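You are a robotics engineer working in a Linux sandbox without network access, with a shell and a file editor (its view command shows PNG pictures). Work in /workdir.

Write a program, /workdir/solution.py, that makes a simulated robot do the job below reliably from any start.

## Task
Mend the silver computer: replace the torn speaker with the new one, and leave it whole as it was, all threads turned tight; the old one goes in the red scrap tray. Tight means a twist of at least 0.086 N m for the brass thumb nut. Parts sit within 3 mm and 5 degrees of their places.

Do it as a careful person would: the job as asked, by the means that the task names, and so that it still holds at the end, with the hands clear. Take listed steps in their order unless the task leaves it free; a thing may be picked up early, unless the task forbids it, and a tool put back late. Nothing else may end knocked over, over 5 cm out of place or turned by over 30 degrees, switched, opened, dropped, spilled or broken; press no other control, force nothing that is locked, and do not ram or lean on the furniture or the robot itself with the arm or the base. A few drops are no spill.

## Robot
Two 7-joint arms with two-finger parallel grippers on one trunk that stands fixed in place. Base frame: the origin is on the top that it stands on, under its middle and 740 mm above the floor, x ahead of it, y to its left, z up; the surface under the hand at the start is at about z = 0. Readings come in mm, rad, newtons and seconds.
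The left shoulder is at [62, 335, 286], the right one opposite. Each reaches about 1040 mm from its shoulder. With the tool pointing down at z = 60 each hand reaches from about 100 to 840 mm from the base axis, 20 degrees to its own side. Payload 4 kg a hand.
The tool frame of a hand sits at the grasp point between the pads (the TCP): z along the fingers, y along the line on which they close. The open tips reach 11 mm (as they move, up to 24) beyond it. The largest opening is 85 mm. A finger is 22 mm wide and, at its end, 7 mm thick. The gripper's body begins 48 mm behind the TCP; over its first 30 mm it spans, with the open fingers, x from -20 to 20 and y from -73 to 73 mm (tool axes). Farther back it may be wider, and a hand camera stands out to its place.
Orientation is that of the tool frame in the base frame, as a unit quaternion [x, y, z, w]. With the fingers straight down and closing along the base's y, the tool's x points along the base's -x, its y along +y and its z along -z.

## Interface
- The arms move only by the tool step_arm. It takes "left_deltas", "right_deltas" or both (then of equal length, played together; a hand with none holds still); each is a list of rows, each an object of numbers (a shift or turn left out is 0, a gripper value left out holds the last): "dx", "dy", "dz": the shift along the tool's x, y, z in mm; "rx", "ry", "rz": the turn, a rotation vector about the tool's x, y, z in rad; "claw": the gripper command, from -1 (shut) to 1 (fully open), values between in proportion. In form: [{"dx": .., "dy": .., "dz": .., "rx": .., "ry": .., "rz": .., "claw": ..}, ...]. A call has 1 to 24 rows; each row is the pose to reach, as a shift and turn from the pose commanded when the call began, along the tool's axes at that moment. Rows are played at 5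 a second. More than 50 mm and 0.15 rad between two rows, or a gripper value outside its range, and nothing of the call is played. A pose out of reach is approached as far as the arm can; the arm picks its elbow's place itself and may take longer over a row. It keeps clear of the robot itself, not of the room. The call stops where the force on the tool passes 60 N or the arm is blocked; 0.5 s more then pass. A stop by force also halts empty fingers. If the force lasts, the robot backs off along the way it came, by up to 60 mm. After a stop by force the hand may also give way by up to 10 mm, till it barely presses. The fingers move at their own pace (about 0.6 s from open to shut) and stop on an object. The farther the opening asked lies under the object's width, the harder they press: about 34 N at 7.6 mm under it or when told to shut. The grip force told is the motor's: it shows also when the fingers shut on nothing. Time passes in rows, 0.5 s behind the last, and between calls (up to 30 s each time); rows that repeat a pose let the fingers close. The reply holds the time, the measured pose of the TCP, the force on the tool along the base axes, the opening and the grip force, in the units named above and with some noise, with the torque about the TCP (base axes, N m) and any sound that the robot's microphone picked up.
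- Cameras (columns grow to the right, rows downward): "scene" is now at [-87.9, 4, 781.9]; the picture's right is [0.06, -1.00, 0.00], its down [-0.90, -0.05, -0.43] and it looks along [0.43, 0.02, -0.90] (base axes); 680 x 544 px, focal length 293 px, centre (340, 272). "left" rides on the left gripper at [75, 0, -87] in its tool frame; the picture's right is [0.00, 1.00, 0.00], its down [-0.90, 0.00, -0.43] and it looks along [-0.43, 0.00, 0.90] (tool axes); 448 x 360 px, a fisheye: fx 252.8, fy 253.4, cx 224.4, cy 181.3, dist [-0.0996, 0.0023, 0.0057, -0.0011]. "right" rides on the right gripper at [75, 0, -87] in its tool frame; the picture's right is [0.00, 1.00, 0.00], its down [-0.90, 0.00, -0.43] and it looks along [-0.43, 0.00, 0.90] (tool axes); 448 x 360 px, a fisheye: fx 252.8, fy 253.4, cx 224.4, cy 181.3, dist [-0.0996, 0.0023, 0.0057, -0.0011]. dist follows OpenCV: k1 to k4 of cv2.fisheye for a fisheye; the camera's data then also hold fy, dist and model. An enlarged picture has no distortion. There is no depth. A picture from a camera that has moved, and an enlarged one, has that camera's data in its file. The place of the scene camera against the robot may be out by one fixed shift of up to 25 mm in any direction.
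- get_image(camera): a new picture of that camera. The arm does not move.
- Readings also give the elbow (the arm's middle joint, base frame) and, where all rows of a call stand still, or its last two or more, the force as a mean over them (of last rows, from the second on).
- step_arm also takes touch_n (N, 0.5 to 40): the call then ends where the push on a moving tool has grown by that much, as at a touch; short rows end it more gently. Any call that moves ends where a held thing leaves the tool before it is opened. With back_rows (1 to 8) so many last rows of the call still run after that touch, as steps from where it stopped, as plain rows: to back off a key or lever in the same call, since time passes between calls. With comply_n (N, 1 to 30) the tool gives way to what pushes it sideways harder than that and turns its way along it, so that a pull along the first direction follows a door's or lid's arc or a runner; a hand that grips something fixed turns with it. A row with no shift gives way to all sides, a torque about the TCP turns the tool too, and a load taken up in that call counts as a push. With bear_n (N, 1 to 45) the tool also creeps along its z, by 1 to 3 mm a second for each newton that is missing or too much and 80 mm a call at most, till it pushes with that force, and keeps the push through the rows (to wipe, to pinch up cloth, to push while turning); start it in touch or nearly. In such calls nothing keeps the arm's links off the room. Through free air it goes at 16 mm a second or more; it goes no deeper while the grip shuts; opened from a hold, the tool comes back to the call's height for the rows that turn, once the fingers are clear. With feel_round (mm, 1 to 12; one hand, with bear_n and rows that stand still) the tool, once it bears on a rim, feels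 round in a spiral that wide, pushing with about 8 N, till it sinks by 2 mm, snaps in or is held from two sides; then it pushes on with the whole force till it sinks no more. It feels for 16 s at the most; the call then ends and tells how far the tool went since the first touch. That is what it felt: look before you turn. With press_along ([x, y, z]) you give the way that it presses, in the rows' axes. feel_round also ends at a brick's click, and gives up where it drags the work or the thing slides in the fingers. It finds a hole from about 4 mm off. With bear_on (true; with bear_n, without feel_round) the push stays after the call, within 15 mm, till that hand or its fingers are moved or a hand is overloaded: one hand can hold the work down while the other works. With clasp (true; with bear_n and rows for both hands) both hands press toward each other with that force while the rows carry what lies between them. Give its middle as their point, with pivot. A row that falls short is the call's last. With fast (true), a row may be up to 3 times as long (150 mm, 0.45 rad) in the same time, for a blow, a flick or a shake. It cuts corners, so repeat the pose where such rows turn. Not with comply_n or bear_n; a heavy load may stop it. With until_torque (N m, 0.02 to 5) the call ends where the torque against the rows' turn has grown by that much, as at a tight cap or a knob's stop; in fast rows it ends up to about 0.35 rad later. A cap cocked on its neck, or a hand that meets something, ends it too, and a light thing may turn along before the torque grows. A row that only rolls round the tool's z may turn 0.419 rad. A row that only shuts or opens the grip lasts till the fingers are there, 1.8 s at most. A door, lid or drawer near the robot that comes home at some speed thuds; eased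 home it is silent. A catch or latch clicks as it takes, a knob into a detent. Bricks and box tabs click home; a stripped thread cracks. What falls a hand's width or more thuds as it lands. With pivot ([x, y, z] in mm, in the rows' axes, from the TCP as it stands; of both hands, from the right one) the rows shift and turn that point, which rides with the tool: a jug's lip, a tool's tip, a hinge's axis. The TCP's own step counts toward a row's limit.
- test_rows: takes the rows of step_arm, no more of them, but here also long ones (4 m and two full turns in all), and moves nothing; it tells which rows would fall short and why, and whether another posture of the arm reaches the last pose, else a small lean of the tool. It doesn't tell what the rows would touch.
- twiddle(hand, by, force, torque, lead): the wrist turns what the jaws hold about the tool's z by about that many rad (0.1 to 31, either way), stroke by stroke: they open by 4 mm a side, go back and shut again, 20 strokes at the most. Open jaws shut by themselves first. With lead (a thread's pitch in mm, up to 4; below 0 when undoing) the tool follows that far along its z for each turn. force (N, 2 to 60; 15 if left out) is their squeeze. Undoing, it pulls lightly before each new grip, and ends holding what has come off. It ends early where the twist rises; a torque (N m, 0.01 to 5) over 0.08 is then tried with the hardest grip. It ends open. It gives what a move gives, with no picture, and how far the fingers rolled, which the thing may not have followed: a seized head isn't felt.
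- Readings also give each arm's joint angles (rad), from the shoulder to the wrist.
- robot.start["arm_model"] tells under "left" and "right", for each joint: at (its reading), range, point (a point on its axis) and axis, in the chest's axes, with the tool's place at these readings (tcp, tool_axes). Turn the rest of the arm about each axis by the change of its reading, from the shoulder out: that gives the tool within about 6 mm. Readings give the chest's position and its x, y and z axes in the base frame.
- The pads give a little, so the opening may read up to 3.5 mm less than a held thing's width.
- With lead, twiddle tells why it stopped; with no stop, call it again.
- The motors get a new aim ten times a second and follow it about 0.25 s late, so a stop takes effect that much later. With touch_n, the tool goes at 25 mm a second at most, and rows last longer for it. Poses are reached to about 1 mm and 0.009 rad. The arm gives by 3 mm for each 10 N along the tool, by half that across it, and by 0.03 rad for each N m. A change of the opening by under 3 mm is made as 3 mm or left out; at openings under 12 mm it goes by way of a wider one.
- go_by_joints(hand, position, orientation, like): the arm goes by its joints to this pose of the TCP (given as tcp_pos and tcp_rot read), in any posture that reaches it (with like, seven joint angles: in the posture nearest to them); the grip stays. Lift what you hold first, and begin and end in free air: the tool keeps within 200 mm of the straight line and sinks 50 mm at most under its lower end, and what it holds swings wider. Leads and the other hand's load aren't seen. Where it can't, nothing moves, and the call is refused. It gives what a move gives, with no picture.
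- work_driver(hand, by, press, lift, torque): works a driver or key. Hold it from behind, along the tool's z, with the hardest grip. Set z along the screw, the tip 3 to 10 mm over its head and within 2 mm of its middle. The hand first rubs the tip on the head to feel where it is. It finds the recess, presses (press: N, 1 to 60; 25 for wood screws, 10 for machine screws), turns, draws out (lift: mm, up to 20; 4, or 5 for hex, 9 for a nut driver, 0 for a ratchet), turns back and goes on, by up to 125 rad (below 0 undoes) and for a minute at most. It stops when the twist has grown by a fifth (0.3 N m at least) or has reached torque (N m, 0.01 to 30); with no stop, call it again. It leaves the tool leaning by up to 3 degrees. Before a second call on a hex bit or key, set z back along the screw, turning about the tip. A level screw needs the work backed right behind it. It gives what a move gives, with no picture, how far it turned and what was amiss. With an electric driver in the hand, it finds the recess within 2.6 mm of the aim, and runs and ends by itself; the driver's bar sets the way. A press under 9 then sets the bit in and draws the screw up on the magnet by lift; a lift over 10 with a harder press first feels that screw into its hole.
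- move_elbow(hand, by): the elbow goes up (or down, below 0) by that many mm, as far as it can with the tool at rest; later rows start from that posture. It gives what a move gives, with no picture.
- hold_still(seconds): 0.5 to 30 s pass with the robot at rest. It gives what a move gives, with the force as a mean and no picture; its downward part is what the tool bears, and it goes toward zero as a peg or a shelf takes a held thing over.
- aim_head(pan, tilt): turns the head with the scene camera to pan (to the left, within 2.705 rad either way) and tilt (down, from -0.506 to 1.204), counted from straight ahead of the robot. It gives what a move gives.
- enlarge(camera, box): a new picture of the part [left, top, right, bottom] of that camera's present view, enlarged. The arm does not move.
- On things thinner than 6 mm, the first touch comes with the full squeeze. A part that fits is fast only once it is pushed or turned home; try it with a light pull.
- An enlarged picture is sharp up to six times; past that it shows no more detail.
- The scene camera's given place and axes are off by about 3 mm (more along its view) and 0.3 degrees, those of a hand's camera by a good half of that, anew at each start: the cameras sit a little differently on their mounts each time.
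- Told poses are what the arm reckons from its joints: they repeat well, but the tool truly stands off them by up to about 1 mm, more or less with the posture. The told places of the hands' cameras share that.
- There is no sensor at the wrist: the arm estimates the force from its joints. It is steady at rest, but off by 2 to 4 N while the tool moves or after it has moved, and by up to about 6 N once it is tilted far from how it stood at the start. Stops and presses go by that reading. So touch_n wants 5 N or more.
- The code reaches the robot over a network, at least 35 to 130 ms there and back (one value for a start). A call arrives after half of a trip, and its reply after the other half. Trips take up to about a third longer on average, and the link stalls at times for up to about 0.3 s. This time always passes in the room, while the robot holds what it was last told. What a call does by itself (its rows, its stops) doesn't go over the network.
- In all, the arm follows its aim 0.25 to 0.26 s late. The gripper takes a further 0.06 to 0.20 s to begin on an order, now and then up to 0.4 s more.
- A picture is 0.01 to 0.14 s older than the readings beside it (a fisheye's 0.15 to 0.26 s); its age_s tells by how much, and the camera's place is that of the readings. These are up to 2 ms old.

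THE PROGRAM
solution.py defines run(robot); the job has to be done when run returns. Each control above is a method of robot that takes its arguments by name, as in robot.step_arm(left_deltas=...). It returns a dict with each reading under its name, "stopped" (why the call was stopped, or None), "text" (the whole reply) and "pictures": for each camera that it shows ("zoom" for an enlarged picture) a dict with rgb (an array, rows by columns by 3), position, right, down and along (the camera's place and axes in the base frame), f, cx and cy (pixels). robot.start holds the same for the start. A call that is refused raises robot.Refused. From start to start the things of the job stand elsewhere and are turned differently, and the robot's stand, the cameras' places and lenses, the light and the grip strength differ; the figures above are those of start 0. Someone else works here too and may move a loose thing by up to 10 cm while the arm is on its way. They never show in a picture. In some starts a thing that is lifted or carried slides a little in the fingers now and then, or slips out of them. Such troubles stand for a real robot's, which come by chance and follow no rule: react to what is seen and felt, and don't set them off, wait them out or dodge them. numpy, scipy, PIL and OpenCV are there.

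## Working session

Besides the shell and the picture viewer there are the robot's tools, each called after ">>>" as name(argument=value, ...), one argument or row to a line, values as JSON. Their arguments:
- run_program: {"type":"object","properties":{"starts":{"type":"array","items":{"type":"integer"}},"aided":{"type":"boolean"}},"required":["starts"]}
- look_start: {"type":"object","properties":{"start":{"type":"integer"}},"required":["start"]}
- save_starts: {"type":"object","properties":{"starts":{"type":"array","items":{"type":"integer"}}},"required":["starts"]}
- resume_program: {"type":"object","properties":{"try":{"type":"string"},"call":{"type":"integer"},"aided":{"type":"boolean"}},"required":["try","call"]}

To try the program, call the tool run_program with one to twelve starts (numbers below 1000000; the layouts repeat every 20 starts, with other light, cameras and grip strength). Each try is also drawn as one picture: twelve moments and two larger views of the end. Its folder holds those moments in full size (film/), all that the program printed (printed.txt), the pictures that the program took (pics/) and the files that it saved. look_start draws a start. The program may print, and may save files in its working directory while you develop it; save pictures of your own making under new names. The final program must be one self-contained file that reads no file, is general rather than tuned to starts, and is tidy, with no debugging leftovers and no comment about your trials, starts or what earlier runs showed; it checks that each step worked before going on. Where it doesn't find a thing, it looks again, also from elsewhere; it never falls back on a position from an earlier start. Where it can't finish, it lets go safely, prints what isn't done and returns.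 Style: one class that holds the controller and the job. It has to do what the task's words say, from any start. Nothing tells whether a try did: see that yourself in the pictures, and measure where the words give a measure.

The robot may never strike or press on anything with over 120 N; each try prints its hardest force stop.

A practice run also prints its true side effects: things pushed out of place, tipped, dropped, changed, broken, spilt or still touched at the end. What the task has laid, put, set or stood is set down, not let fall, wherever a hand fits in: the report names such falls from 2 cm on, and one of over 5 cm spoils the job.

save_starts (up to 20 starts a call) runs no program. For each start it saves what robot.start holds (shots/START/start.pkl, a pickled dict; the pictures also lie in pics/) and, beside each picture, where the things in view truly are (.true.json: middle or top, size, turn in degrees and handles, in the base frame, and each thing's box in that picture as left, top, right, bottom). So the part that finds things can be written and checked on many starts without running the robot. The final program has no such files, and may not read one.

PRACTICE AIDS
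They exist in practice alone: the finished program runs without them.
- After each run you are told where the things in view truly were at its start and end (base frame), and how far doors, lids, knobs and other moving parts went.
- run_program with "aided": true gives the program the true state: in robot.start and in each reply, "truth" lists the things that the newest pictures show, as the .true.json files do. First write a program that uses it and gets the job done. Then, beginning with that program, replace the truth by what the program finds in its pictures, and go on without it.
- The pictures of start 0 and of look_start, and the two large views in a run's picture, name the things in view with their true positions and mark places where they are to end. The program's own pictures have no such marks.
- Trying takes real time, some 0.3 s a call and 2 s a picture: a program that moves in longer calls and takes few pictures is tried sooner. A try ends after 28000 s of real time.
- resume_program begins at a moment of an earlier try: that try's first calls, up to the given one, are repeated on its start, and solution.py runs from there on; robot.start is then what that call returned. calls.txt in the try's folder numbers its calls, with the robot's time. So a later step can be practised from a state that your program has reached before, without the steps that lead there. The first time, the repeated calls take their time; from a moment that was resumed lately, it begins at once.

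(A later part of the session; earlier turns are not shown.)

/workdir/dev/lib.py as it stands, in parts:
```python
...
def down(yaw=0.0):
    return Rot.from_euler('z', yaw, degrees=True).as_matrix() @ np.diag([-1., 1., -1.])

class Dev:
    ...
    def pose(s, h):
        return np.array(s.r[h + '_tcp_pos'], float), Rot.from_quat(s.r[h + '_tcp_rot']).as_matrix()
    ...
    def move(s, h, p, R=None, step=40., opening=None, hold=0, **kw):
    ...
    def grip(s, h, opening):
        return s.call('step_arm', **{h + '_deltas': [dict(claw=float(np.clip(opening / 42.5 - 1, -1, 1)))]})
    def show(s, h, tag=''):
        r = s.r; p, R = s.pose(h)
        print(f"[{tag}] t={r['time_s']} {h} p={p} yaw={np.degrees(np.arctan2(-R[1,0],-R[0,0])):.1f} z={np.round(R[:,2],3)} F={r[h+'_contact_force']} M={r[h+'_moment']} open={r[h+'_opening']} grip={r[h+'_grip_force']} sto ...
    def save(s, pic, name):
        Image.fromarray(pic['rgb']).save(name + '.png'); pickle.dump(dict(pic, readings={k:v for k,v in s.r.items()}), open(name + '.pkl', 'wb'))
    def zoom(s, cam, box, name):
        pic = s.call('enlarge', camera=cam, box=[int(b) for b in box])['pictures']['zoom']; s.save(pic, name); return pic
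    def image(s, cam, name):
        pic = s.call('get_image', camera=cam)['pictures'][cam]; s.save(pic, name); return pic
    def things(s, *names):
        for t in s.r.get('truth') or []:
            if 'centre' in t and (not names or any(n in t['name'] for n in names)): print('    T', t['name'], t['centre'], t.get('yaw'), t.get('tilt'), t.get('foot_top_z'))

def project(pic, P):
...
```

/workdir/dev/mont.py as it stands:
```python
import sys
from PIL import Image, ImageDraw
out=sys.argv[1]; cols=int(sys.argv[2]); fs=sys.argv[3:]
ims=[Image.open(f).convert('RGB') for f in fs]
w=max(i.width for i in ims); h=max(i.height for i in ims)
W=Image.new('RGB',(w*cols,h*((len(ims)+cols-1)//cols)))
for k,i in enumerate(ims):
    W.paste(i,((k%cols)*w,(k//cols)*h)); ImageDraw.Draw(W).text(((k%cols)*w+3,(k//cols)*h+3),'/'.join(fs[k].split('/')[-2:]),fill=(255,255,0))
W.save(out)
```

```bash
cd /workdir; R=$(ls -d runs/* | tail -1); cat $R/printed.txt | cut -c1-260;  python3 dev/mont.py pics/m3.png 4 $R/b?.png $R/b?_z.png
```

```text
[] t=2.5 left p=[401.3 518.9 330.7] yaw=-0.0 z=[ 0.002  0.    -1.   ] F=[-0.5, -0.1, -0.6] M=[0.09, 0.0, -0.07] open=85.2 grip=0.0 stop=None
[] t=5.4 right p=[380.2 -99.8 199.8] yaw=90.2 z=[ 0.001  0.001 -1.   ] F=[-1.1, -1.2, 1.0] M=[0.26, -0.3, 0.17] open=85.2 grip=0.0 stop=None
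[-0.199, 1.037, -1.714, 1.815, 1.023, 1.564, 3.061] [409.0, -413.0, 506.1]
[pre] t=7.8 right p=[329.2 -80.2  45.4] yaw=90.2 z=[ 0.001 -0.001 -1.   ] F=[-0.6, -0.4, 1.0] M=[-0.06, -0.16, 0.03] open=85.2 grip=0.1 stop=None
[touch 85] t=10.5 right p=[329.3 -80.2  33.2] yaw=89.7 z=[ 0.004 -0.001 -1.   ] F=[-1.5, -0.3, 1.7] M=[0.11, -0.3, 0.02] open=85.2 grip=0.1 stop=stopped in row 11 (right hand): the force on the tool changed by as much as was asked; the commanded pose now lies 
stopped in row 11 (right hand): the force on the tool changed by as much as was asked; the commanded pose now lies on the row's line, as far along as the tool got
[] t=11.6 right p=[329.4 -80.3  33.2] yaw=89.7 z=[ 0.004 -0.001 -1.   ] F=[-1.5, -0.2, 1.7] M=[0.1, -0.3, 0.03] open=85.2 grip=0.1 stop=None
[pre] t=13.8 right p=[330.  -80.3  45.6] yaw=89.8 z=[-0.001  0.004 -1.   ] F=[-0.7, 0.7, -0.6] M=[-0.21, -0.3, -0.03] open=60.4 grip=0.0 stop=None
[touch 60] t=17.2 right p=[330.  -80.2  27.1] yaw=89.8 z=[ 0.     0.003 -1.   ] F=[-1.3, 0.1, 2.4] M=[-0.19, -0.23, 0.11] open=60.4 grip=0.0 stop=stopped in row 14 (right hand): the force on the tool changed by as much as was asked; the commanded pose now lies
stopped in row 14 (right hand): the force on the tool changed by as much as was asked; the commanded pose now lies on the row's line, as far along as the tool got
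[] t=18.3 right p=[330.1 -80.2  27.2] yaw=89.8 z=[ 0.     0.003 -1.   ] F=[-1.5, 0.2, 2.5] M=[-0.21, -0.22, 0.1] open=60.0 grip=0.1 stop=None
[pre] t=20.6 right p=[329.9 -80.1  44.3] yaw=90.0 z=[ 0.  0. -1.] F=[-1.3, -0.6, 0.4] M=[-0.01, -0.36, -0.05] open=40.0 grip=0.0 stop=None
[touch 40] t=23.5 right p=[329.6 -80.4  30.7] yaw=90.0 z=[ 0.003  0.    -1.   ] F=[-0.8, 0.0, 1.8] M=[-0.05, -0.21, 0.2] open=40.5 grip=0.0 stop=stopped in row 12 (right hand): the force on the tool changed by as much as was asked; the commanded pose now lies 
stopped in row 12 (right hand): the force on the tool changed by as much as was asked; the commanded pose now lies on the row's line, as far along as the tool got
[] t=24.6 right p=[329.6 -80.4  30.8] yaw=90.0 z=[ 0.003  0.    -1.   ] F=[-1.0, 0.1, 1.5] M=[-0.05, -0.21, 0.21] open=40.0 grip=0.1 stop=None
[pre] t=26.9 right p=[329.8 -79.7  45.1] yaw=90.0 z=[-0.006  0.    -1.   ] F=[-0.4, 0.2, 0.3] M=[-0.05, -0.11, -0.04] open=20.4 grip=0.0 stop=None
[touch 20] t=29.4 right p=[330.  -80.   32.4] yaw=90.0 z=[-0.006  0.    -1.   ] F=[-0.4, -0.5, 2.3] M=[-0.11, -0.1, 0.17] open=20.1 grip=0.1 stop=stopped in row 10 (right hand): the force on the tool changed by as much as was asked; the commanded pose now lies
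stopped in row 10 (right hand): the force on the tool changed by as much as was asked; the commanded pose now lies on the row's line, as far along as the tool got
[] t=30.5 right p=[330.1 -80.   32.4] yaw=90.0 z=[-0.006  0.    -1.   ] F=[-0.4, -0.4, 2.2] M=[-0.12, -0.1, 0.17] open=20.1 grip=0.0 stop=None
[pre] t=32.8 right p=[329.5 -79.9  45.2] yaw=90.0 z=[ 0.001  0.001 -1.   ] F=[0.4, 0.0, 0.0] M=[-0.05, -0.02, -0.04] open=0.0 grip=24.9 stop=None
[touch 0] t=35.5 right p=[329.9 -80.2  32.2] yaw=90.0 z=[ 0.001  0.001 -1.   ] F=[-0.3, 0.4, 1.8] M=[-0.09, 0.05, 0.25] open=0.0 grip=23.7 stop=stopped in row 11 (right hand): the force on the tool changed by as much as was asked; the commanded pose now lies o
stopped in row 11 (right hand): the force on the tool changed by as much as was asked; the commanded pose now lies on the row's line, as far along as the tool got
[] t=36.5 right p=[329.9 -80.1  32.2] yaw=90.0 z=[ 0.001  0.001 -1.   ] F=[-0.4, 0.3, 1.8] M=[-0.08, 0.06, 0.25] open=0.0 grip=23.4 stop=None
[] t=40.5 right p=[254.8 149.9  98.3] yaw=89.8 z=[-0.    -0.003 -1.   ] F=[-0.6, -0.2, 0.6] M=[-0.13, -0.22, -0.05] open=85.2 grip=0.1 stop=None
[0.572, 1.178, -1.37, 1.513, 1.159, 1.41, 2.7] [390.2, -130.1, 453.0] [6.283, -0.349]
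1.47 times; it has an f, cx and cy of its own
[] t=42.7 right p=[255.3 137.6  99.3] yaw=118.9 z=[-0.004 -0.002 -1.   ] F=[-0.9, -0.8, 0.8] M=[0.05, -0.35, 0.11] open=85.2 grip=0.2 stop=None
[0.597, 1.574, -1.937, 1.555, 1.576, 1.937, 3.067] [416.0, -105.0, 290.0] [6.109, 0.0]
1.47 times; it has an f, cx and cy of its own
[] t=43.8 right p=[255.5 137.7  99.6] yaw=118.9 z=[-0.002 -0.003 -1.   ] F=[-0.9, -0.7, 0.9] M=[0.03, -0.35, 0.12] open=85.2 grip=0.1 stop=None
[0.597, 1.573, -1.937, 1.555, 1.576, 1.937, 3.065] [416.0, -105.0, 290.9] [6.109, 0.0]
1.47 times; it has an f, cx and cy of its own
[] t=44.8 right p=[255.5 137.7  99.6] yaw=118.9 z=[-0.002 -0.003 -1.   ] F=[-0.9, -0.7, 0.8] M=[0.03, -0.36, 0.13] open=85.2 grip=0.0 stop=None
[0.597, 1.574, -1.937, 1.555, 1.576, 1.937, 3.065] [416.0, -105.0, 290.9] [6.109, 0.0]
1.47 times; it has an f, cx and cy of its own
38.13696002960205
```

```bash
cd /workdir; cat >> dev/lib.py <<'EOF'

def _fine(s, h, p, R=None, tol=0.2, n=4, verbose=False, **kw):
    if R is None: R = s.pose(h)[1]
    for i in range(n):
        s.move(h, p, R, **kw)
        q, Q = s.pose(h); e = q - p; w = Rot.from_matrix(Q @ R.T).as_rotvec()
        if verbose: print('   err', np.round(e, 2), np.round(w, 4))
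        if np.abs(e).max() <= tol + 1e-6 and np.abs(w).max() < 0.003: break
Dev.fine = _fine
def _rel(s, h, v, step=2.0, hold=0, **kw):
    p, R = s.pose(h)
    return s.move(h, p + np.asarray(v, float), R, step=step, hold=hold, **kw)
Dev.rel = _rel
def _look(s, cam, P, half, name):
    pic = s.pics.get(cam)
    if cam != 'scene':
        p, R = s.pose(cam); b = s.robot.start['pictures'][cam]
        p0 = np.array(s.robot.start[cam + '_tcp_pos']); R0 = Rot.from_quat(s.robot.start[cam + '_tcp_rot']).as_matrix()
        pic = dict(b, position=p + R @ R0.T @ (b['position'] - p0), **{k: R @ R0.T @ b[k] for k in ('right', 'down', 'along')})
    else: pic = s.robot.start['pictures']['scene']
    u, v = project(pic, P)[0]; H, W = pic['rgb'].shape[:2]
    u = np.clip(u, half, W - half); v = np.clip(v, half, H - half)
    return s.zoom(cam, [u - half, v - half, u + half, v + half], name)
Dev.look = _look
EOF
cat > dev/e3.py <<'EOF'
import time
def run(robot):
    d = Dev(robot)
    t0=time.time()
    d.move('left', [400, 520, 330], down(0)); d.show('left')
    h='right'
    d.move(h, [300, 50, 200], down(0)); d.show(h); print(d.r['right_joint angles'], d.r['right_elbow'])
    for i,(yaw,p) in enumerate([(0,[290,130,110]),(-90,[255,80,110]),(-180,[220,130,110]),(-270,[255,170,110])]):
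        d.fine(h, np.array(p), down(yaw), verbose=True); d.show(h); print(d.r['right_joint angles'], d.r['right_elbow'], d.r['right joints allow a turn about the tool\'s z of'])
        pic = d.image(h, f'b{i}')
        for nm,P,sz in [('link',[287,183,28],35),('guard',[266,61,23],60),('nutA',[203,130,30],35),('nutB',[299,130,30],35),('brk',[251,130,30],60)]:
            d.look(h,P,sz,f'b{i}_{nm}')
    d.image('scene','s')
    print(time.time()-t0)
EOF
cat dev/lib.py dev/e3.py > solution.py
```

```text
(no output)
```

>>> run_program(
  starts=[0],
  aided=true,
)

```text
start 0: the program ran to its end; ended at 29 s after 43 calls; force stops 0; side effects: none; picture: runs/005_start0/film.png
truly, at the start (base frame, mm): new speaker middle [220.0, -143.0, 14.0], turned -144.0 degrees; speaker bracket middle [251.0, 130.0, 30.0], turned -90.0 degrees; brass thumb nut middle [203.0, 130.0, 33.0], turned -90.0 degrees; brass thumb nut middle [299.0, 130.0, 33.0], turned -90.0 degrees; green speaker guard middle [266.0, 61.0, 23.0], turned -90.0 degrees; white speaker link middle [287.0, 183.0, 30.0], turned -90.0 degrees; torn speaker middle [253.0, 115.0, 20.0], turned -90.0 degrees; red scrap tray top [436.0, -141.0, 12.0], turned -90.0 degrees; speaker leaflet middle [630.0, 207.0, 133.0], turned -89.0 degrees; red scrap tray middle [436.0, -141.0, 18.0], turned -90.0 degrees; silver computer middle [309.0, 189.0, 22.0], turned -90.0 degrees; repair work board middle [351.0, 159.0, 4.0], turned -90.0 degrees
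truly, at the end (base frame, mm): new speaker middle [220.0, -143.0, 14.0], turned -144.0 degrees; speaker bracket middle [251.0, 130.0, 30.0], turned -90.0 degrees; brass thumb nut middle [203.0, 130.0, 33.0], turned -90.0 degrees; brass thumb nut middle [299.0, 130.0, 33.0], turned -90.0 degrees; green speaker guard middle [266.0, 61.0, 23.0], turned -90.0 degrees; white speaker link middle [287.0, 183.0, 30.0], turned -90.0 degrees; torn speaker middle [253.0, 115.0, 20.0], turned -90.0 degrees; red scrap tray top [436.0, -141.0, 12.0], turned -90.0 degrees; silver computer middle [309.0, 189.0, 22.0], turned -90.0 degrees; repair work board middle [351.0, 159.0, 4.0], turned -90.0 degrees; speaker leaflet middle [630.0, 207.0, 133.0], turned -89.0 degrees; purple cloth middle [375.0, 710.0, 14.0], its own corners [[257.0, 761.0, 12.0], [280.0, 652.0, 1.0], [426.0, 612.0, 1.0], [464.0, 821.0, 1.0]], 34% lying open; red scrap tray middle [436.0, -141.0, 18.0], turned -90.0 degrees
[] t=2.5 left p=[401.3 518.9 330.7] yaw=-0.0 z=[ 0.002  0.    -1.   ] F=[-0.5, -0.1, -0.6] M=[0.09, 0.0, -0.07] open=85.2 grip=0.0 stop=None
[] t=5.0 right p=[300.8  49.4 200.1] yaw=0.1 z=[ 0.002  0.002 -1.   ] F=[-1.8, -0.4, 0.0] M=[-0.15, -0.34, -0.03] open=85.2 grip=0.1 stop=None
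[0.576, 0.52, -0.646, 1.646, 0.346, 1.091, 1.826] [236.1, -222.8, 653.0]
   err [-0.1  0.4 -0.5] [-0.004  0.002  0.   ]
   err [-0.1  0.2  1. ] [0.    0.002 0.   ]
   err [ 0.  -0.2 -0.5] [-0.002  0.002  0.   ]
   err [ 0.  -0.1 -0.4] [0.    0.002 0.   ]
[] t=9.3 right p=[290.  129.9 109.6] yaw=-0.0 z=[-0.002  0.    -1.   ] F=[-1.1, -0.5, 1.0] M=[-0.07, -0.2, 0.03] open=85.2 grip=0.0 stop=None
[0.778, 0.764, -0.56, 1.529, 0.456, 0.981, 1.672] [270.1, -132.0, 592.0] [5.934, -1.745]
   err [-0.3  0.4 -0.3] [ 0.0028 -0.0057 -0.0071]
   err [ 0.   0.4 -0.1] [ 0.0042 -0.0042  0.0057]
   err [-0.1 -0.5 -0.5] [-0.0057  0.0028 -0.0028]
   err [-0.5  0.3  0.6] [ 0.0042  0.0042 -0.0028]
[] t=15.5 right p=[254.5  80.3 110.6] yaw=-90.2 z=[-0.004  0.004 -1.   ] F=[-0.4, 0.3, -0.4] M=[-0.09, -0.12, 0.0] open=85.2 grip=0.0 stop=None
[1.025, 0.583, -0.143, 1.763, 0.101, 0.803, 0.353] [184.9, -136.1, 637.9] [4.189, -3.665]
   err [0.2 0.2 0.2] [ 0.    -0.006  0.002]
   err [ 0.  -0.5 -0.2] [-0.002  0.004  0.002]
   err [ 0.  -0.5 -0.3] [-0.002  0.004  0.004]
   err [-0.3  0.2 -0.5] [ 0.    -0.006 -0.004]
[] t=21.6 right p=[219.7 130.2 109.5] yaw=179.8 z=[ 0.006 -0.    -1.   ] F=[0.1, -0.8, 0.5] M=[0.14, -0.05, 0.18] open=85.2 grip=0.2 stop=None
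[1.415, 0.641, 0.276, 1.658, -0.208, 0.871, -1.061] [105.1, -81.0, 622.1] [2.443, -5.236]
   err [0.2 0.7 0.4] [-0.0014  0.0014 -0.0014]
   err [ 0.4 -0.4  0.4] [-0.      0.0028 -0.    ]
   err [-0.7 -0.7 -0.5] [ 0.     -0.0057 -0.0014]
   err [0.6 0.8 0.8] [-0.      0.0028 -0.    ]
[] t=27.6 right p=[255.6 170.8 110.8] yaw=90.0 z=[-0.003  0.    -1.   ] F=[-1.1, -0.4, -0.4] M=[-0.11, -0.22, 0.09] open=85.2 grip=0.2 stop=None
[1.574, 0.801, 0.679, 1.47, -0.545, 1.065, -2.347] [65.9, -24.9, 575.9] [1.047, -6.283]
35.95103335380554
```

```bash
cd /workdir; R=$(ls -d runs/* | tail -1); cat $R/printed.txt | cut -c1-260 | head -12;  python3 dev/mont.py pics/m3.png 5 $R/b?_*.png
```

```text
[] t=2.5 left p=[401.3 518.9 330.7] yaw=-0.0 z=[ 0.002  0.    -1.   ] F=[-0.5, -0.1, -0.6] M=[0.09, 0.0, -0.07] open=85.2 grip=0.0 stop=None
[] t=5.0 right p=[300.8  49.4 200.1] yaw=0.1 z=[ 0.002  0.002 -1.   ] F=[-1.8, -0.4, 0.0] M=[-0.15, -0.34, -0.03] open=85.2 grip=0.1 stop=None
[0.576, 0.52, -0.646, 1.646, 0.346, 1.091, 1.826] [236.1, -222.8, 653.0]
   err [-0.1  0.4 -0.5] [-0.004  0.002  0.   ]
   err [-0.1  0.2  1. ] [0.    0.002 0.   ]
   err [ 0.  -0.2 -0.5] [-0.002  0.002  0.   ]
   err [ 0.  -0.1 -0.4] [0.    0.002 0.   ]
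[] t=9.3 right p=[290.  129.9 109.6] yaw=-0.0 z=[-0.002  0.    -1.   ] F=[-1.1, -0.5, 1.0] M=[-0.07, -0.2, 0.03] open=85.2 grip=0.0 stop=None
[0.778, 0.764, -0.56, 1.529, 0.456, 0.981, 1.672] [270.1, -132.0, 592.0] [5.934, -1.745]
   err [-0.3  0.4 -0.3] [ 0.0028 -0.0057 -0.0071]
   err [ 0.   0.4 -0.1] [ 0.0042 -0.0042  0.0057]
   err [-0.1 -0.5 -0.5] [-0.0057  0.0028 -0.0028]
```

View /workdir/pics/m3.png

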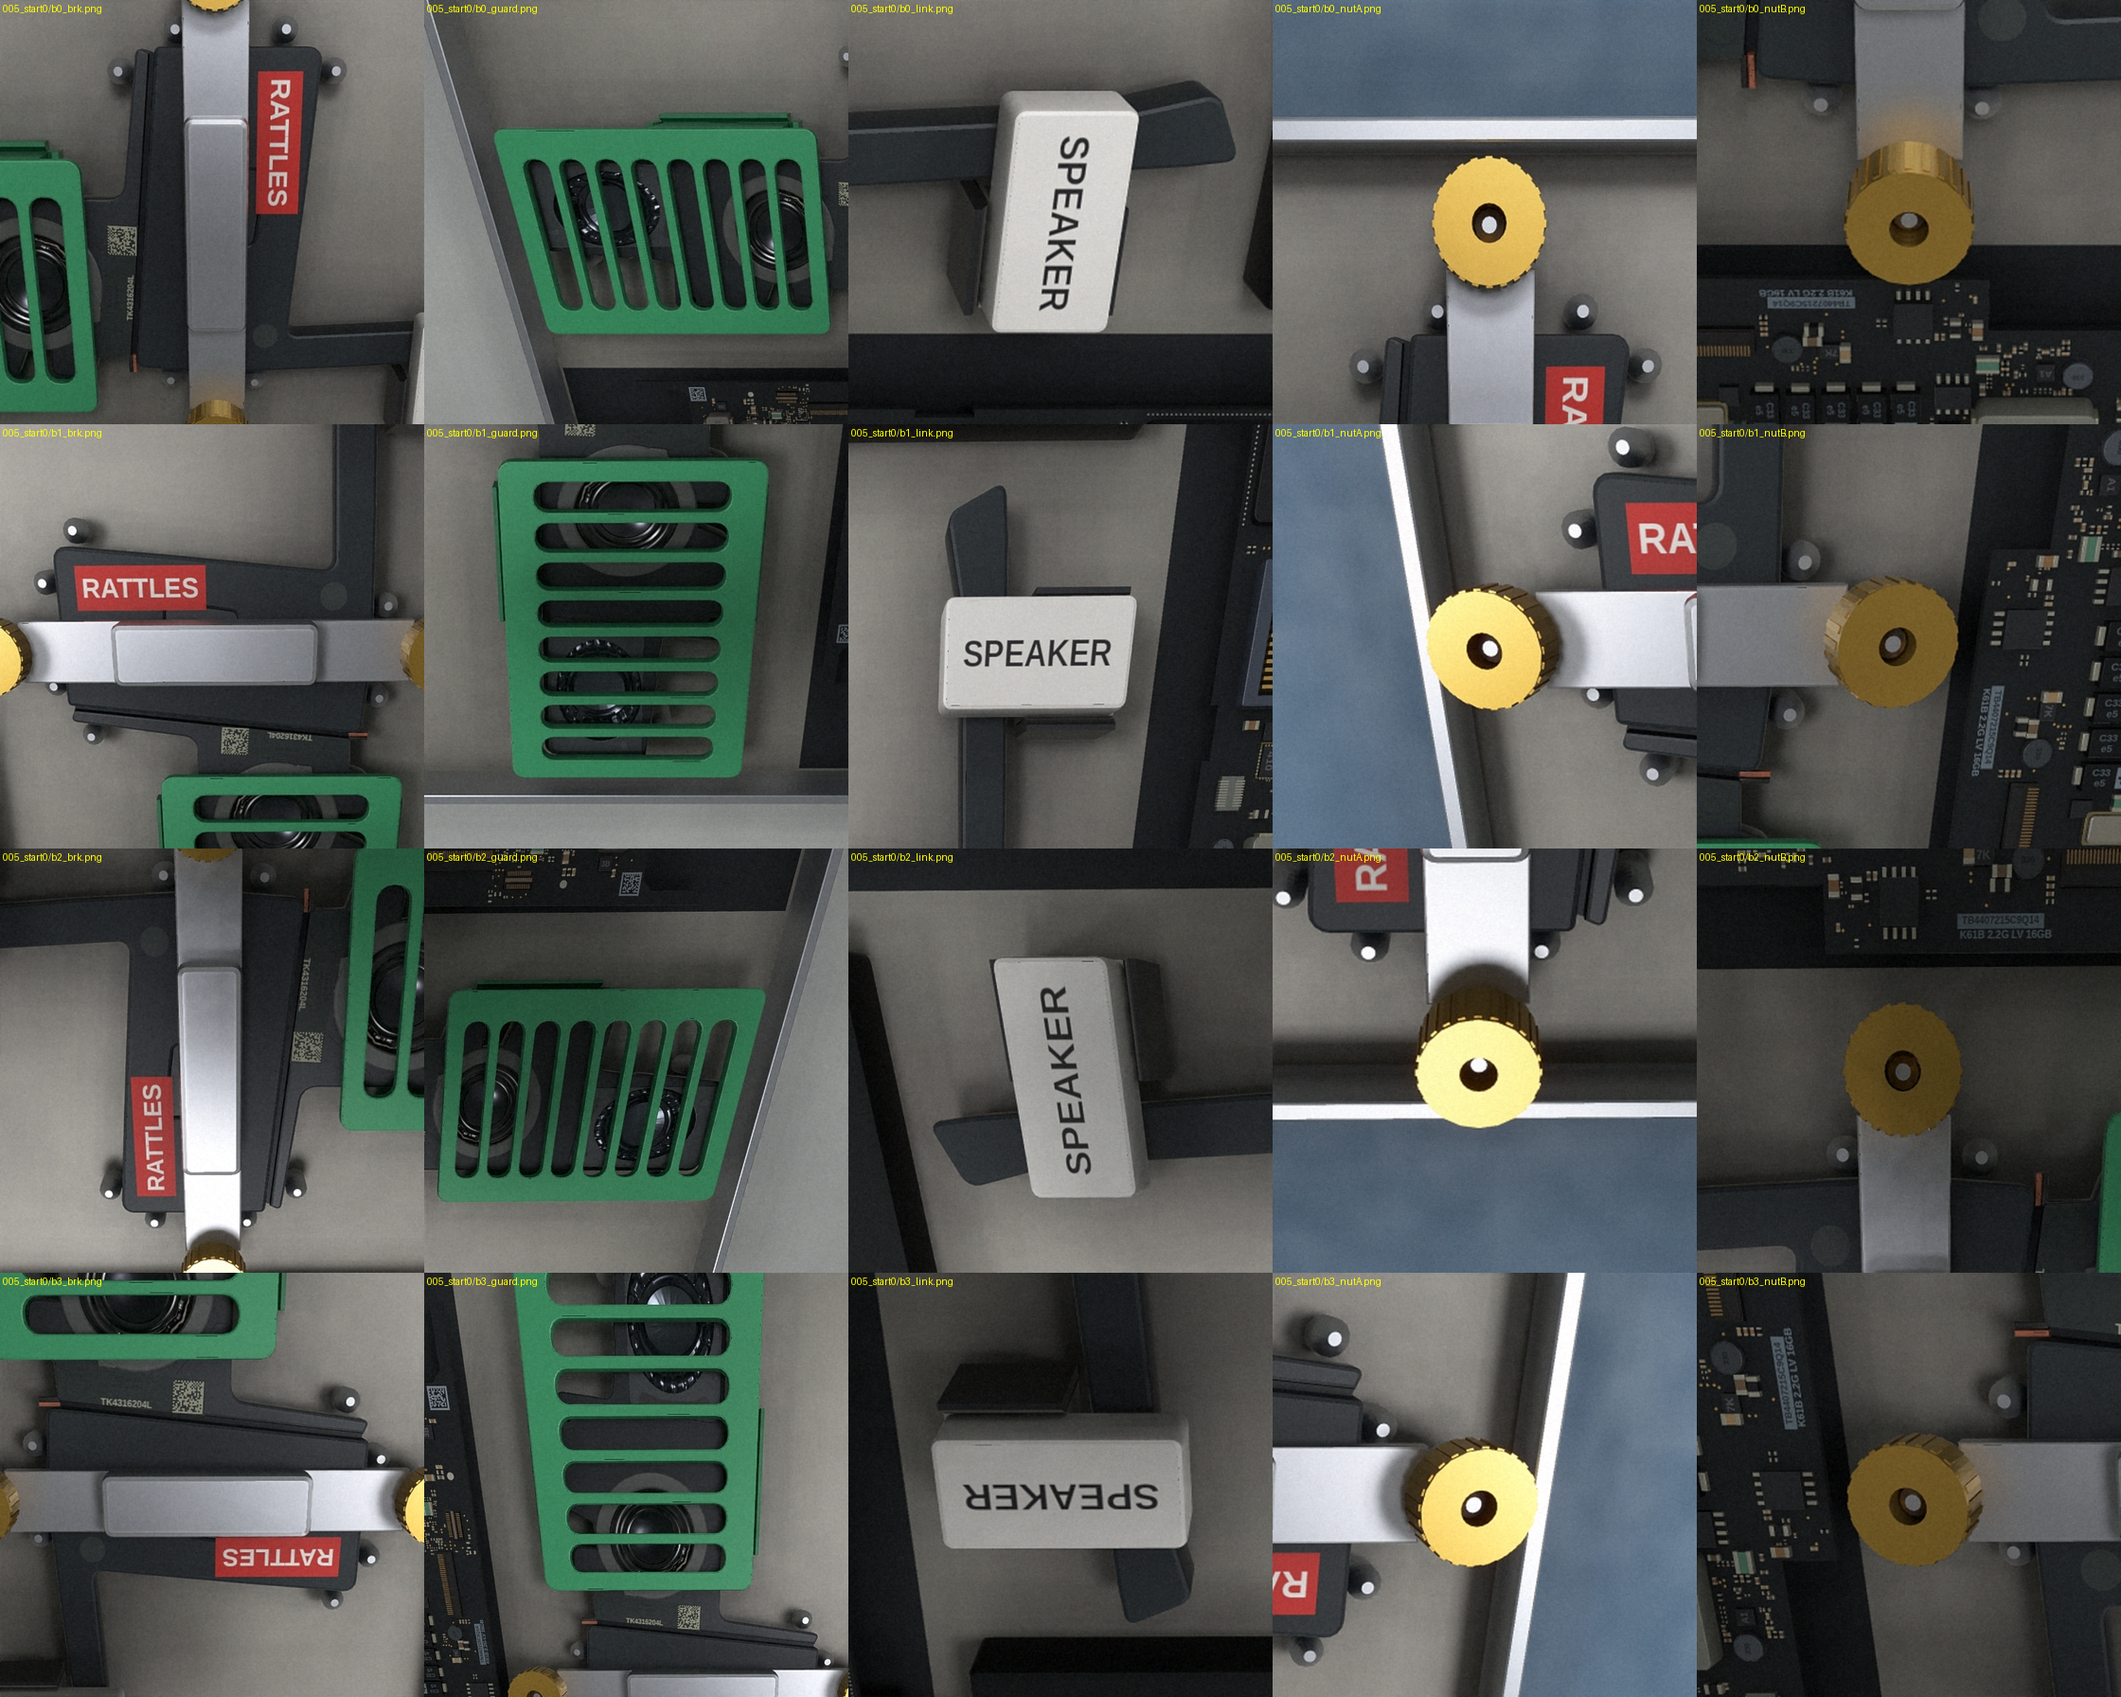

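```bash
cd /workdir; cat > dev/an.py <<'EOF'
import sys, pickle, glob, numpy as np, cv2
sys.path.insert(0,'/workdir/dev')
from lib import project, down, Rot
from PIL import Image, ImageDraw
def load(f): return pickle.load(open(f if f.endswith('.pkl') else f+'.pkl','rb'))
def ortho(pic, c, z, hx, hy, s, grid=0):
    # rows: x decreasing, cols: y decreasing (as seen from the robot)
    xs = c[0] + hx - np.arange(int(2*hx*s)+1)/s; ys = c[1] + hy - np.arange(int(2*hy*s)+1)/s
    X, Y = np.meshgrid(xs, ys, indexing='ij')
    uv = project(pic, np.c_[X.ravel(), Y.ravel(), np.full(X.size, z)]).astype(np.float32) - 0.5
    im = cv2.remap(pic['rgb'], uv[:,0].reshape(X.shape), uv[:,1].reshape(X.shape), cv2.INTER_CUBIC)
    if grid:
        im = gridon(im, c, hx, hy, s, grid)
    return im
def gridon(im, c, hx, hy, s, grid):
    im = im.copy(); o = im.copy()
    for x in np.arange(np.ceil((c[0]-hx)/grid)*grid, c[0]+hx+.01, grid):
        r = int(round((c[0]+hx-x)*s)); cv2.line(o,(0,r),(im.shape[1],r),(0,255,255),1); cv2.putText(im,f'{x:g}',(2,r-2),0,0.35,(255,255,0),1); cv2.putText(o,f'{x:g}',(2,r-2),0,0.35,(255,255,0),1)
    for y in np.arange(np.ceil((c[1]-hy)/grid)*grid, c[1]+hy+.01, grid):
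        r = int(round((c[1]+hy-y)*s)); cv2.line(o,(r,0),(r,im.shape[0]),(0,255,255),1); cv2.putText(im,f'{y:g}',(r+2,10),0,0.35,(255,255,0),1); cv2.putText(o,f'{y:g}',(r+2,10),0,0.35,(255,255,0),1)
    return cv2.addWeighted(im,0.75,o,0.25,0)
def gamma(im,g=0.6): return (255*(im/255.)**g).astype(np.uint8)
def tile(ims, cols, out):
    w=max(i.shape[1] for i in ims); h=max(i.shape[0] for i in ims)
    W=np.zeros((h*((len(ims)+cols-1)//cols),w*cols,3),np.uint8)
    for k,i in enumerate(ims):
        if i.ndim==2: i=np.dstack([i]*3)
        W[(k//cols)*h:(k//cols)*h+i.shape[0],(k%cols)*w:(k%cols)*w+i.shape[1]]=i
    Image.fromarray(W).save(out)
EOF
python3 - <<'EOF'
import sys; sys.path.insert(0,'dev')
from an import *
R='runs/005_start0/'
ims=[]
for nm,c,z,hx,hy,s in [('link',(287,183),34,24,24,9),('guard',(266,61),29,54,54,4),('nutA',(203,130),37,12,12,18),('nutB',(299,130),37,12,12,18),('brk',(251,130),35,36,36,6)]:
    for i in range(4):
        ims.append(ortho(load(R+f'b{i}_{nm}'),c,z,hx,hy,s,grid=10 if hx>20 else 5))
tile(ims[:12],4,'pics/m1.png'); tile(ims[12:],4,'pics/m2.png')
EOF
```

```text
(no output)
```

View /workdir/pics/m1.png

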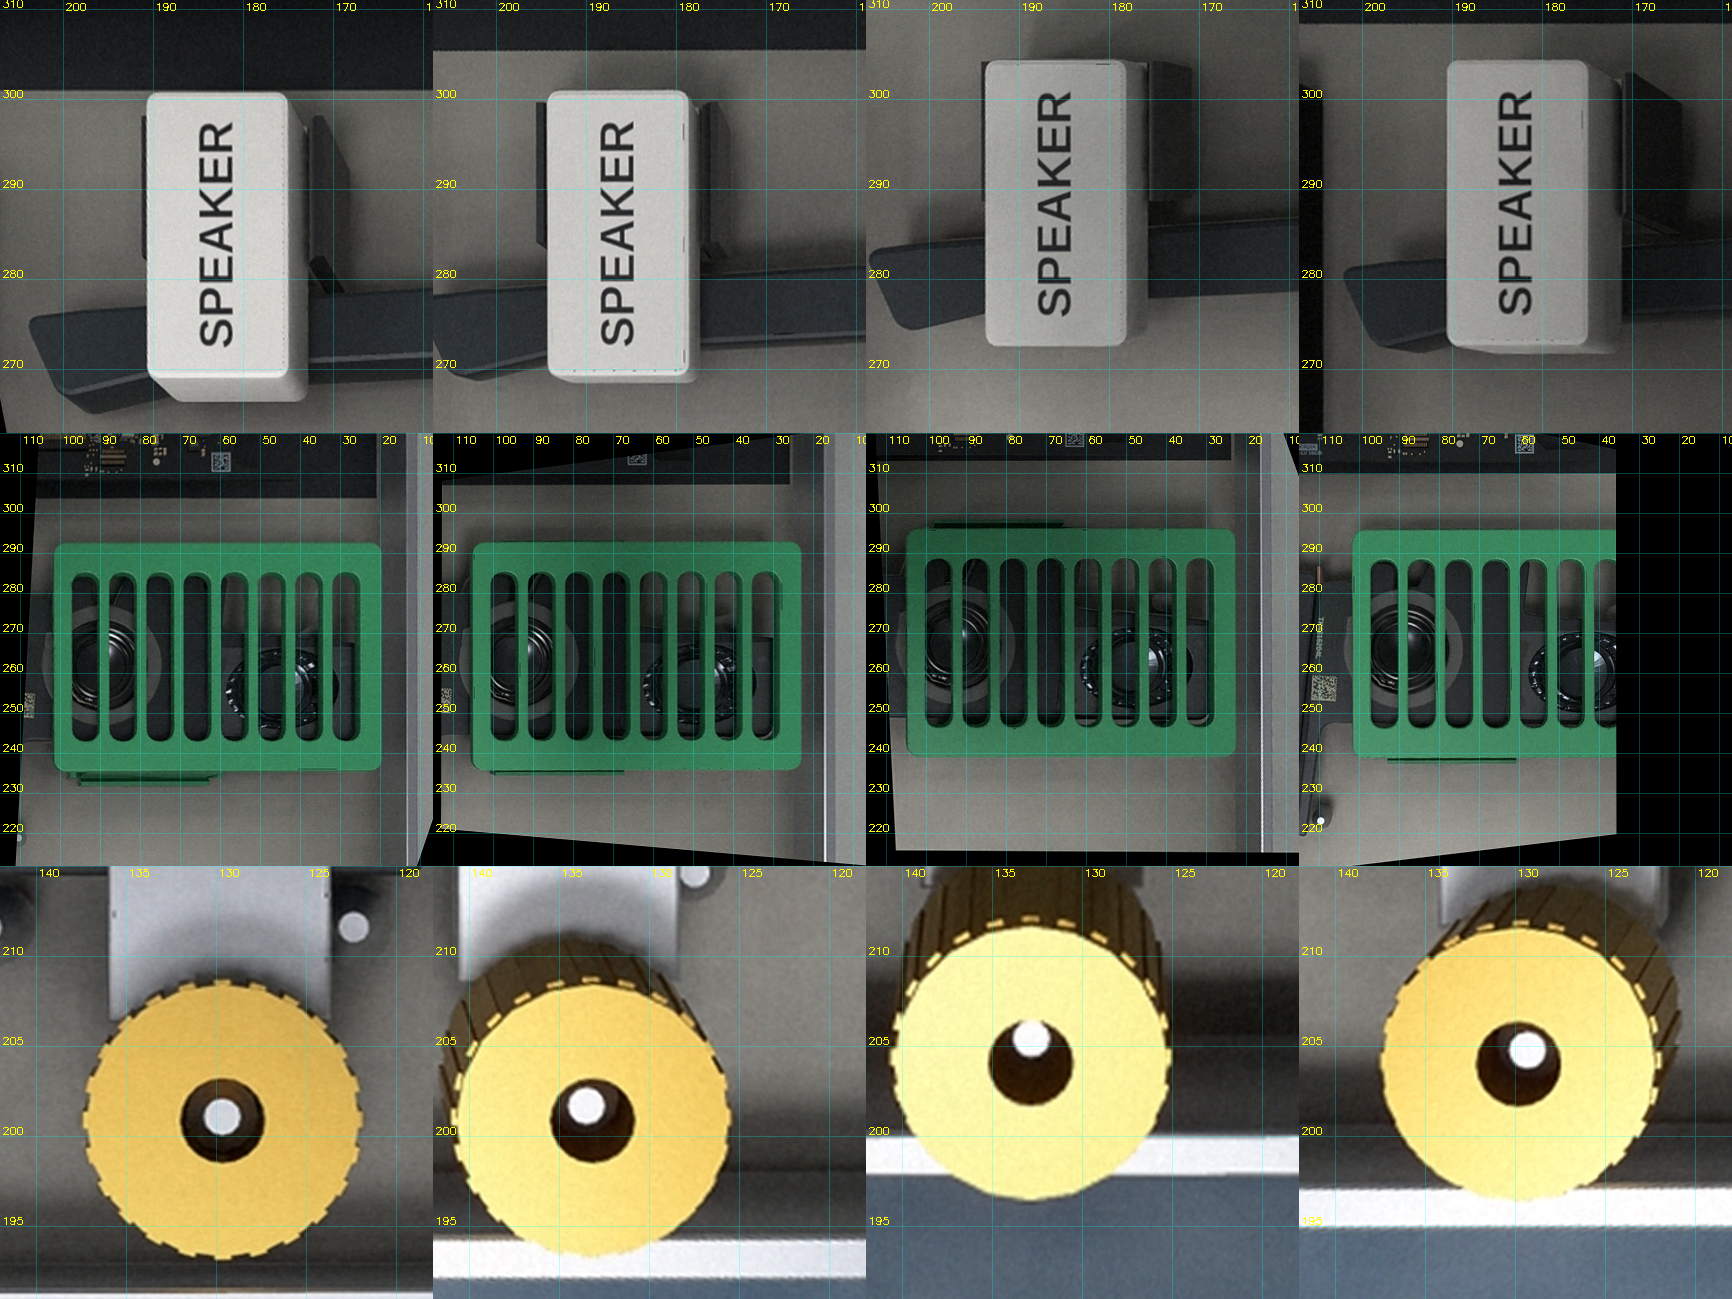

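```bash
cd /workdir; cat > dev/e4.py <<'EOF'
def tip(o): return np.sqrt(57.15**2-(o/2-5)**2)-32.6
def run(robot):
    d = Dev(robot); h='right'
    d.move('left', [400, 520, 330], down(0))
    d.move(h, [300, 50, 200], down(0))
    for nm,(x,y),yaw,w,ztip,park in [('link',(286.7,184.5),-180,16,27.5,(470,150)),('guard',(266,82),-180+90,57,22.5,(470,40))]:
        R=down(yaw)
        d.move(h,[x,y,80],R,opening=w+12,hold=2); d.show(h,nm)
        d.move(h,[x,y,ztip+tip(w)],R,step=5,touch_n=6); d.show(h,'down')
        d.look(h,[x,y,30],60,nm+'_0')
        d.grip(h,0); d.show(h,'grip'); print(d.last['text'].split('\n')[0])
        d.look(h,[x,y,30],60,nm+'_1')
        for k in range(8):
            d.rel(h,[0,0,1.5],hold=2); d.show(h,'pull'); print([l for l in d.last['text'].split('\n') if not l.startswith(('left','right','chest','head','time'))])
        d.rel(h,[0,0,25],step=5); d.show(h,'up')
        d.look(h,[x,y,45],70,nm+'_2'); d.things('link','guard','computer')
        d.move(h,[park[0],park[1],85],R,step=25); d.show(h,'over')
        d.move(h,[park[0],park[1],45],R,step=8)
        d.move(h,[park[0],park[1],25],R,step=1.5,touch_n=5); d.show(h,'set'); 
        d.look(h,[park[0],park[1],15],70,nm+'_3'); d.things(nm)
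        d.grip(h,w+12); d.rel(h,[0,0,50],step=10)
        d.look(h,[park[0],park[1],15],70,nm+'_4'); d.things(nm)
    for i,(yaw,p) in enumerate([(0,[290,130,90]),(-90,[255,80,90]),(-180,[220,130,90])]):
        d.move(h, np.array(p), down(yaw), opening=85)
        for nm,P,sz in [('link',[287,183,22],35),('guard',[266,75,20],60)]:
            d.look(h,P,sz,f'b{i}_{nm}')
EOF
cat dev/lib.py dev/e4.py > solution.py
```

```text
(no output)
```

>>> run_program(
  starts=[0],
  aided=true,
)

```text
start 0: the program did not end by itself; ended at 31610 s after 42237 calls; force stops 0; side effects: none; picture: runs/006_start0/film.png
truly, at the start (base frame, mm): new speaker middle [220.0, -143.0, 14.0], turned -144.0 degrees; speaker bracket middle [251.0, 130.0, 30.0], turned -90.0 degrees; brass thumb nut middle [203.0, 130.0, 33.0], turned -90.0 degrees; brass thumb nut middle [299.0, 130.0, 33.0], turned -90.0 degrees; green speaker guard middle [266.0, 61.0, 23.0], turned -90.0 degrees; white speaker link middle [287.0, 183.0, 30.0], turned -90.0 degrees; torn speaker middle [253.0, 115.0, 20.0], turned -90.0 degrees; red scrap tray top [436.0, -141.0, 12.0], turned -90.0 degrees; speaker leaflet middle [630.0, 207.0, 133.0], turned -89.0 degrees; red scrap tray middle [436.0, -141.0, 18.0], turned -90.0 degrees; silver computer middle [309.0, 189.0, 22.0], turned -90.0 degrees; repair work board middle [351.0, 159.0, 4.0], turned -90.0 degrees
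truly, at the end (base frame, mm): new speaker middle [220.0, -143.0, 14.0], turned -144.0 degrees; speaker bracket middle [251.0, 130.0, 30.0], turned -90.0 degrees; brass thumb nut middle [203.0, 130.0, 33.0], turned -90.0 degrees; brass thumb nut middle [299.0, 130.0, 33.0], turned -90.0 degrees; green speaker guard middle [266.0, 61.0, 23.0], turned -90.0 degrees; white speaker link middle [287.0, 183.0, 30.0], turned -90.0 degrees; torn speaker middle [253.0, 115.0, 20.0], turned -90.0 degrees; red scrap tray top [436.0, -141.0, 12.0], turned -90.0 degrees; silver computer middle [309.0, 189.0, 22.0], turned -90.0 degrees; repair work board middle [351.0, 159.0, 4.0], turned -90.0 degrees; red scrap tray middle [436.0, -141.0, 18.0], turned -90.0 degrees; speaker leaflet middle [630.0, 207.0, 133.0], turned -89.0 degrees; purple cloth middle [375.0, 710.0, 14.0], its own corners [[257.0, 761.0, 12.0], [280.0, 652.0, 1.0], [426.0, 612.0, 1.0], [464.0, 821.0, 1.0]], 34% lying open
[link] t=9.9 right p=[291.6 134.1 124.6] yaw=112.8 z=[-0.007 -0.    -1.   ] F=[-1.5, -0.8, 0.6] M=[0.12, -0.32, -0.02] open=28.4 grip=0.0 stop=None
[down] t=11.4 right p=[291.9 134.9 124.7] yaw=112.8 z=[-0.004 -0.002 -1.   ] F=[-1.6, -1.2, 0.9] M=[0.2, -0.38, -0.12] open=28.4 grip=0.1 stop=None
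[grip] t=12.7 right p=[291.7 134.8 123.6] yaw=112.8 z=[-0.004 -0.002 -1.   ] F=[-1.7, -0.6, 1.2] M=[0.06, -0.37, -0.08] open=0.0 grip=26.7 stop=None
time_s: 12.7
[pull] t=14.0 right p=[291.9 134.9 126. ] yaw=112.8 z=[-0.004 -0.002 -1.   ] F=[-2.5, -0.4, 0.4] M=[0.07, -0.55, -0.14] open=0.0 grip=27.4 stop=None
[]
[pull] t=15.2 right p=[291.4 134.7 127.2] yaw=112.8 z=[-0.004 -0.002 -1.   ] F=[-2.5, -0.6, -0.3] M=[0.09, -0.54, -0.11] open=0.0 grip=26.9 stop=None
[]
[pull] t=16.3 right p=[291.4 134.6 128.5] yaw=112.8 z=[-0.004 -0.002 -1.   ] F=[-1.9, -1.0, -0.7] M=[0.1, -0.43, -0.14] open=0.0 grip=27.6 stop=None
[]
[pull] t=17.5 right p=[291.4 134.5 130. ] yaw=112.8 z=[-0.004 -0.002 -1.   ] F=[-2.2, -1.1, -0.4] M=[0.14, -0.43, -0.19] open=0.0 grip=27.7 stop=None
[]
[pull] t=18.6 right p=[291.2 134.5 132.2] yaw=112.8 z=[-0.004 -0.002 -1.   ] F=[-0.6, -0.3, -0.9] M=[0.04, -0.1, -0.05] open=0.0 grip=27.8 stop=None
[]
[pull] t=19.8 right p=[291.3 134.4 133.2] yaw=112.8 z=[-0.004 -0.002 -1.   ] F=[0.4, -0.3, -0.7] M=[0.05, 0.06, -0.01] open=0.0 grip=27.1 stop=None
[]
[pull] t=20.9 right p=[291.1 134.3 134.2] yaw=112.8 z=[-0.004 -0.002 -1.   ] F=[0.1, -0.5, -1.0] M=[0.11, 0.02, -0.01] open=0.0 grip=27.7 stop=None
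[]
[pull] t=22.1 right p=[291.2 134.4 136.6] yaw=112.8 z=[-0.004 -0.002 -1.   ] F=[-0.3, -0.6, -0.8] M=[0.07, -0.04, -0.04] open=0.0 grip=27.2 stop=None
[]
[up] t=23.6 right p=[290.9 134.3 161.8] yaw=112.8 z=[-0.004 -0.002 -1.   ] F=[-0.1, -0.1, -0.7] M=[0.0, -0.18, -0.05] open=0.0 grip=27.0 stop=None
    T green speaker guard [266.0, 61.0, 23.0] -90.0 0 [17.0, 29.0]
    T white speaker link [287.0, 183.0, 30.0] -90.0 0 [26.0, 34.0]
    T silver computer [309.0, 189.0, 22.0] -90.0 0 [8.0, 35.0]
[over] t=24.5 right p=[290.9 134.3 161.7] yaw=112.8 z=[-0.004 -0.002 -1.   ] F=[0.0, -0.3, -0.9] M=[0.01, -0.18, -0.05] open=0.0 grip=27.4 stop=None
```

```bash
cd /workdir; R=$(ls -d runs/* | tail -1); cat $R/printed.txt | cut -c1-200 | grep -v '^\[\]$';  python3 dev/mont.py pics/m3.png 5 $R/link_?.png $R/guard_?.png;  python3 dev/mont.py pics/m2.png 3 $R/b?_link.png $R/b?_guard.png
```

```text
[link] t=9.9 right p=[291.6 134.1 124.6] yaw=112.8 z=[-0.007 -0.    -1.   ] F=[-1.5, -0.8, 0.6] M=[0.12, -0.32, -0.02] open=28.4 grip=0.0 stop=None
[down] t=11.4 right p=[291.9 134.9 124.7] yaw=112.8 z=[-0.004 -0.002 -1.   ] F=[-1.6, -1.2, 0.9] M=[0.2, -0.38, -0.12] open=28.4 grip=0.1 stop=None
[grip] t=12.7 right p=[291.7 134.8 123.6] yaw=112.8 z=[-0.004 -0.002 -1.   ] F=[-1.7, -0.6, 1.2] M=[0.06, -0.37, -0.08] open=0.0 grip=26.7 stop=None
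time_s: 12.7
[pull] t=14.0 right p=[291.9 134.9 126. ] yaw=112.8 z=[-0.004 -0.002 -1.   ] F=[-2.5, -0.4, 0.4] M=[0.07, -0.55, -0.14] open=0.0 grip=27.4 stop=None
[pull] t=15.2 right p=[291.4 134.7 127.2] yaw=112.8 z=[-0.004 -0.002 -1.   ] F=[-2.5, -0.6, -0.3] M=[0.09, -0.54, -0.11] open=0.0 grip=26.9 stop=None
[pull] t=16.3 right p=[291.4 134.6 128.5] yaw=112.8 z=[-0.004 -0.002 -1.   ] F=[-1.9, -1.0, -0.7] M=[0.1, -0.43, -0.14] open=0.0 grip=27.6 stop=None
[pull] t=17.5 right p=[291.4 134.5 130. ] yaw=112.8 z=[-0.004 -0.002 -1.   ] F=[-2.2, -1.1, -0.4] M=[0.14, -0.43, -0.19] open=0.0 grip=27.7 stop=None
[pull] t=18.6 right p=[291.2 134.5 132.2] yaw=112.8 z=[-0.004 -0.002 -1.   ] F=[-0.6, -0.3, -0.9] M=[0.04, -0.1, -0.05] open=0.0 grip=27.8 stop=None
[pull] t=19.8 right p=[291.3 134.4 133.2] yaw=112.8 z=[-0.004 -0.002 -1.   ] F=[0.4, -0.3, -0.7] M=[0.05, 0.06, -0.01] open=0.0 grip=27.1 stop=None
[pull] t=20.9 right p=[291.1 134.3 134.2] yaw=112.8 z=[-0.004 -0.002 -1.   ] F=[0.1, -0.5, -1.0] M=[0.11, 0.02, -0.01] open=0.0 grip=27.7 stop=None
[pull] t=22.1 right p=[291.2 134.4 136.6] yaw=112.8 z=[-0.004 -0.002 -1.   ] F=[-0.3, -0.6, -0.8] M=[0.07, -0.04, -0.04] open=0.0 grip=27.2 stop=None
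[up] t=23.6 right p=[290.9 134.3 161.8] yaw=112.8 z=[-0.004 -0.002 -1.   ] F=[-0.1, -0.1, -0.7] M=[0.0, -0.18, -0.05] open=0.0 grip=27.0 stop=None
    T green speaker guard [266.0, 61.0, 23.0] -90.0 0 [17.0, 29.0]
    T white speaker link [287.0, 183.0, 30.0] -90.0 0 [26.0, 34.0]
    T silver computer [309.0, 189.0, 22.0] -90.0 0 [8.0, 35.0]
[over] t=24.5 right p=[290.9 134.3 161.7] yaw=112.8 z=[-0.004 -0.002 -1.   ] F=[0.0, -0.3, -0.9] M=[0.01, -0.18, -0.05] open=0.0 grip=27.4 stop=NoneTraceback (most recent call last):
  File "/workdir/dev/mont.py", line 4, in <module>
    ims=[Image.open(f).convert('RGB') for f in fs]
         ~~~~~~~~~~^^^
    fp = builtins.open(filename, "rb")
FileNotFoundError: [Errno 2] No such file or directory: 'runs/006_start0/guard_?.png'
Traceback (most recent call last):
  File "/workdir/dev/mont.py", line 4, in <module>
    ims=[Image.open(f).convert('RGB') for f in fs]
         ~~~~~~~~~~^^^
FileNotFoundError: [Errno 2] No such file or directory: 'runs/006_start0/b?_link.png'
```

```bash
cd /workdir; head -30 runs/006_start0/calls.txt | tail -12; du -sh runs/*
```

```text
19 24.5 s step_arm
20 25.2 s step_arm
21 26.0 s step_arm
22 26.7 s step_arm
23 27.5 s step_arm
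24 28.2 s step_arm
25 29.0 s step_arm
26 29.7 s step_arm
27 30.4 s step_arm
28 31.2 s step_arm
29 31.9 s step_arm
30 32.7 s step_arm
6.7M	runs/002_start0
85M	runs/003_start0
33M	runs/004_start0
83M	runs/005_start0
15M	runs/006_start0
```

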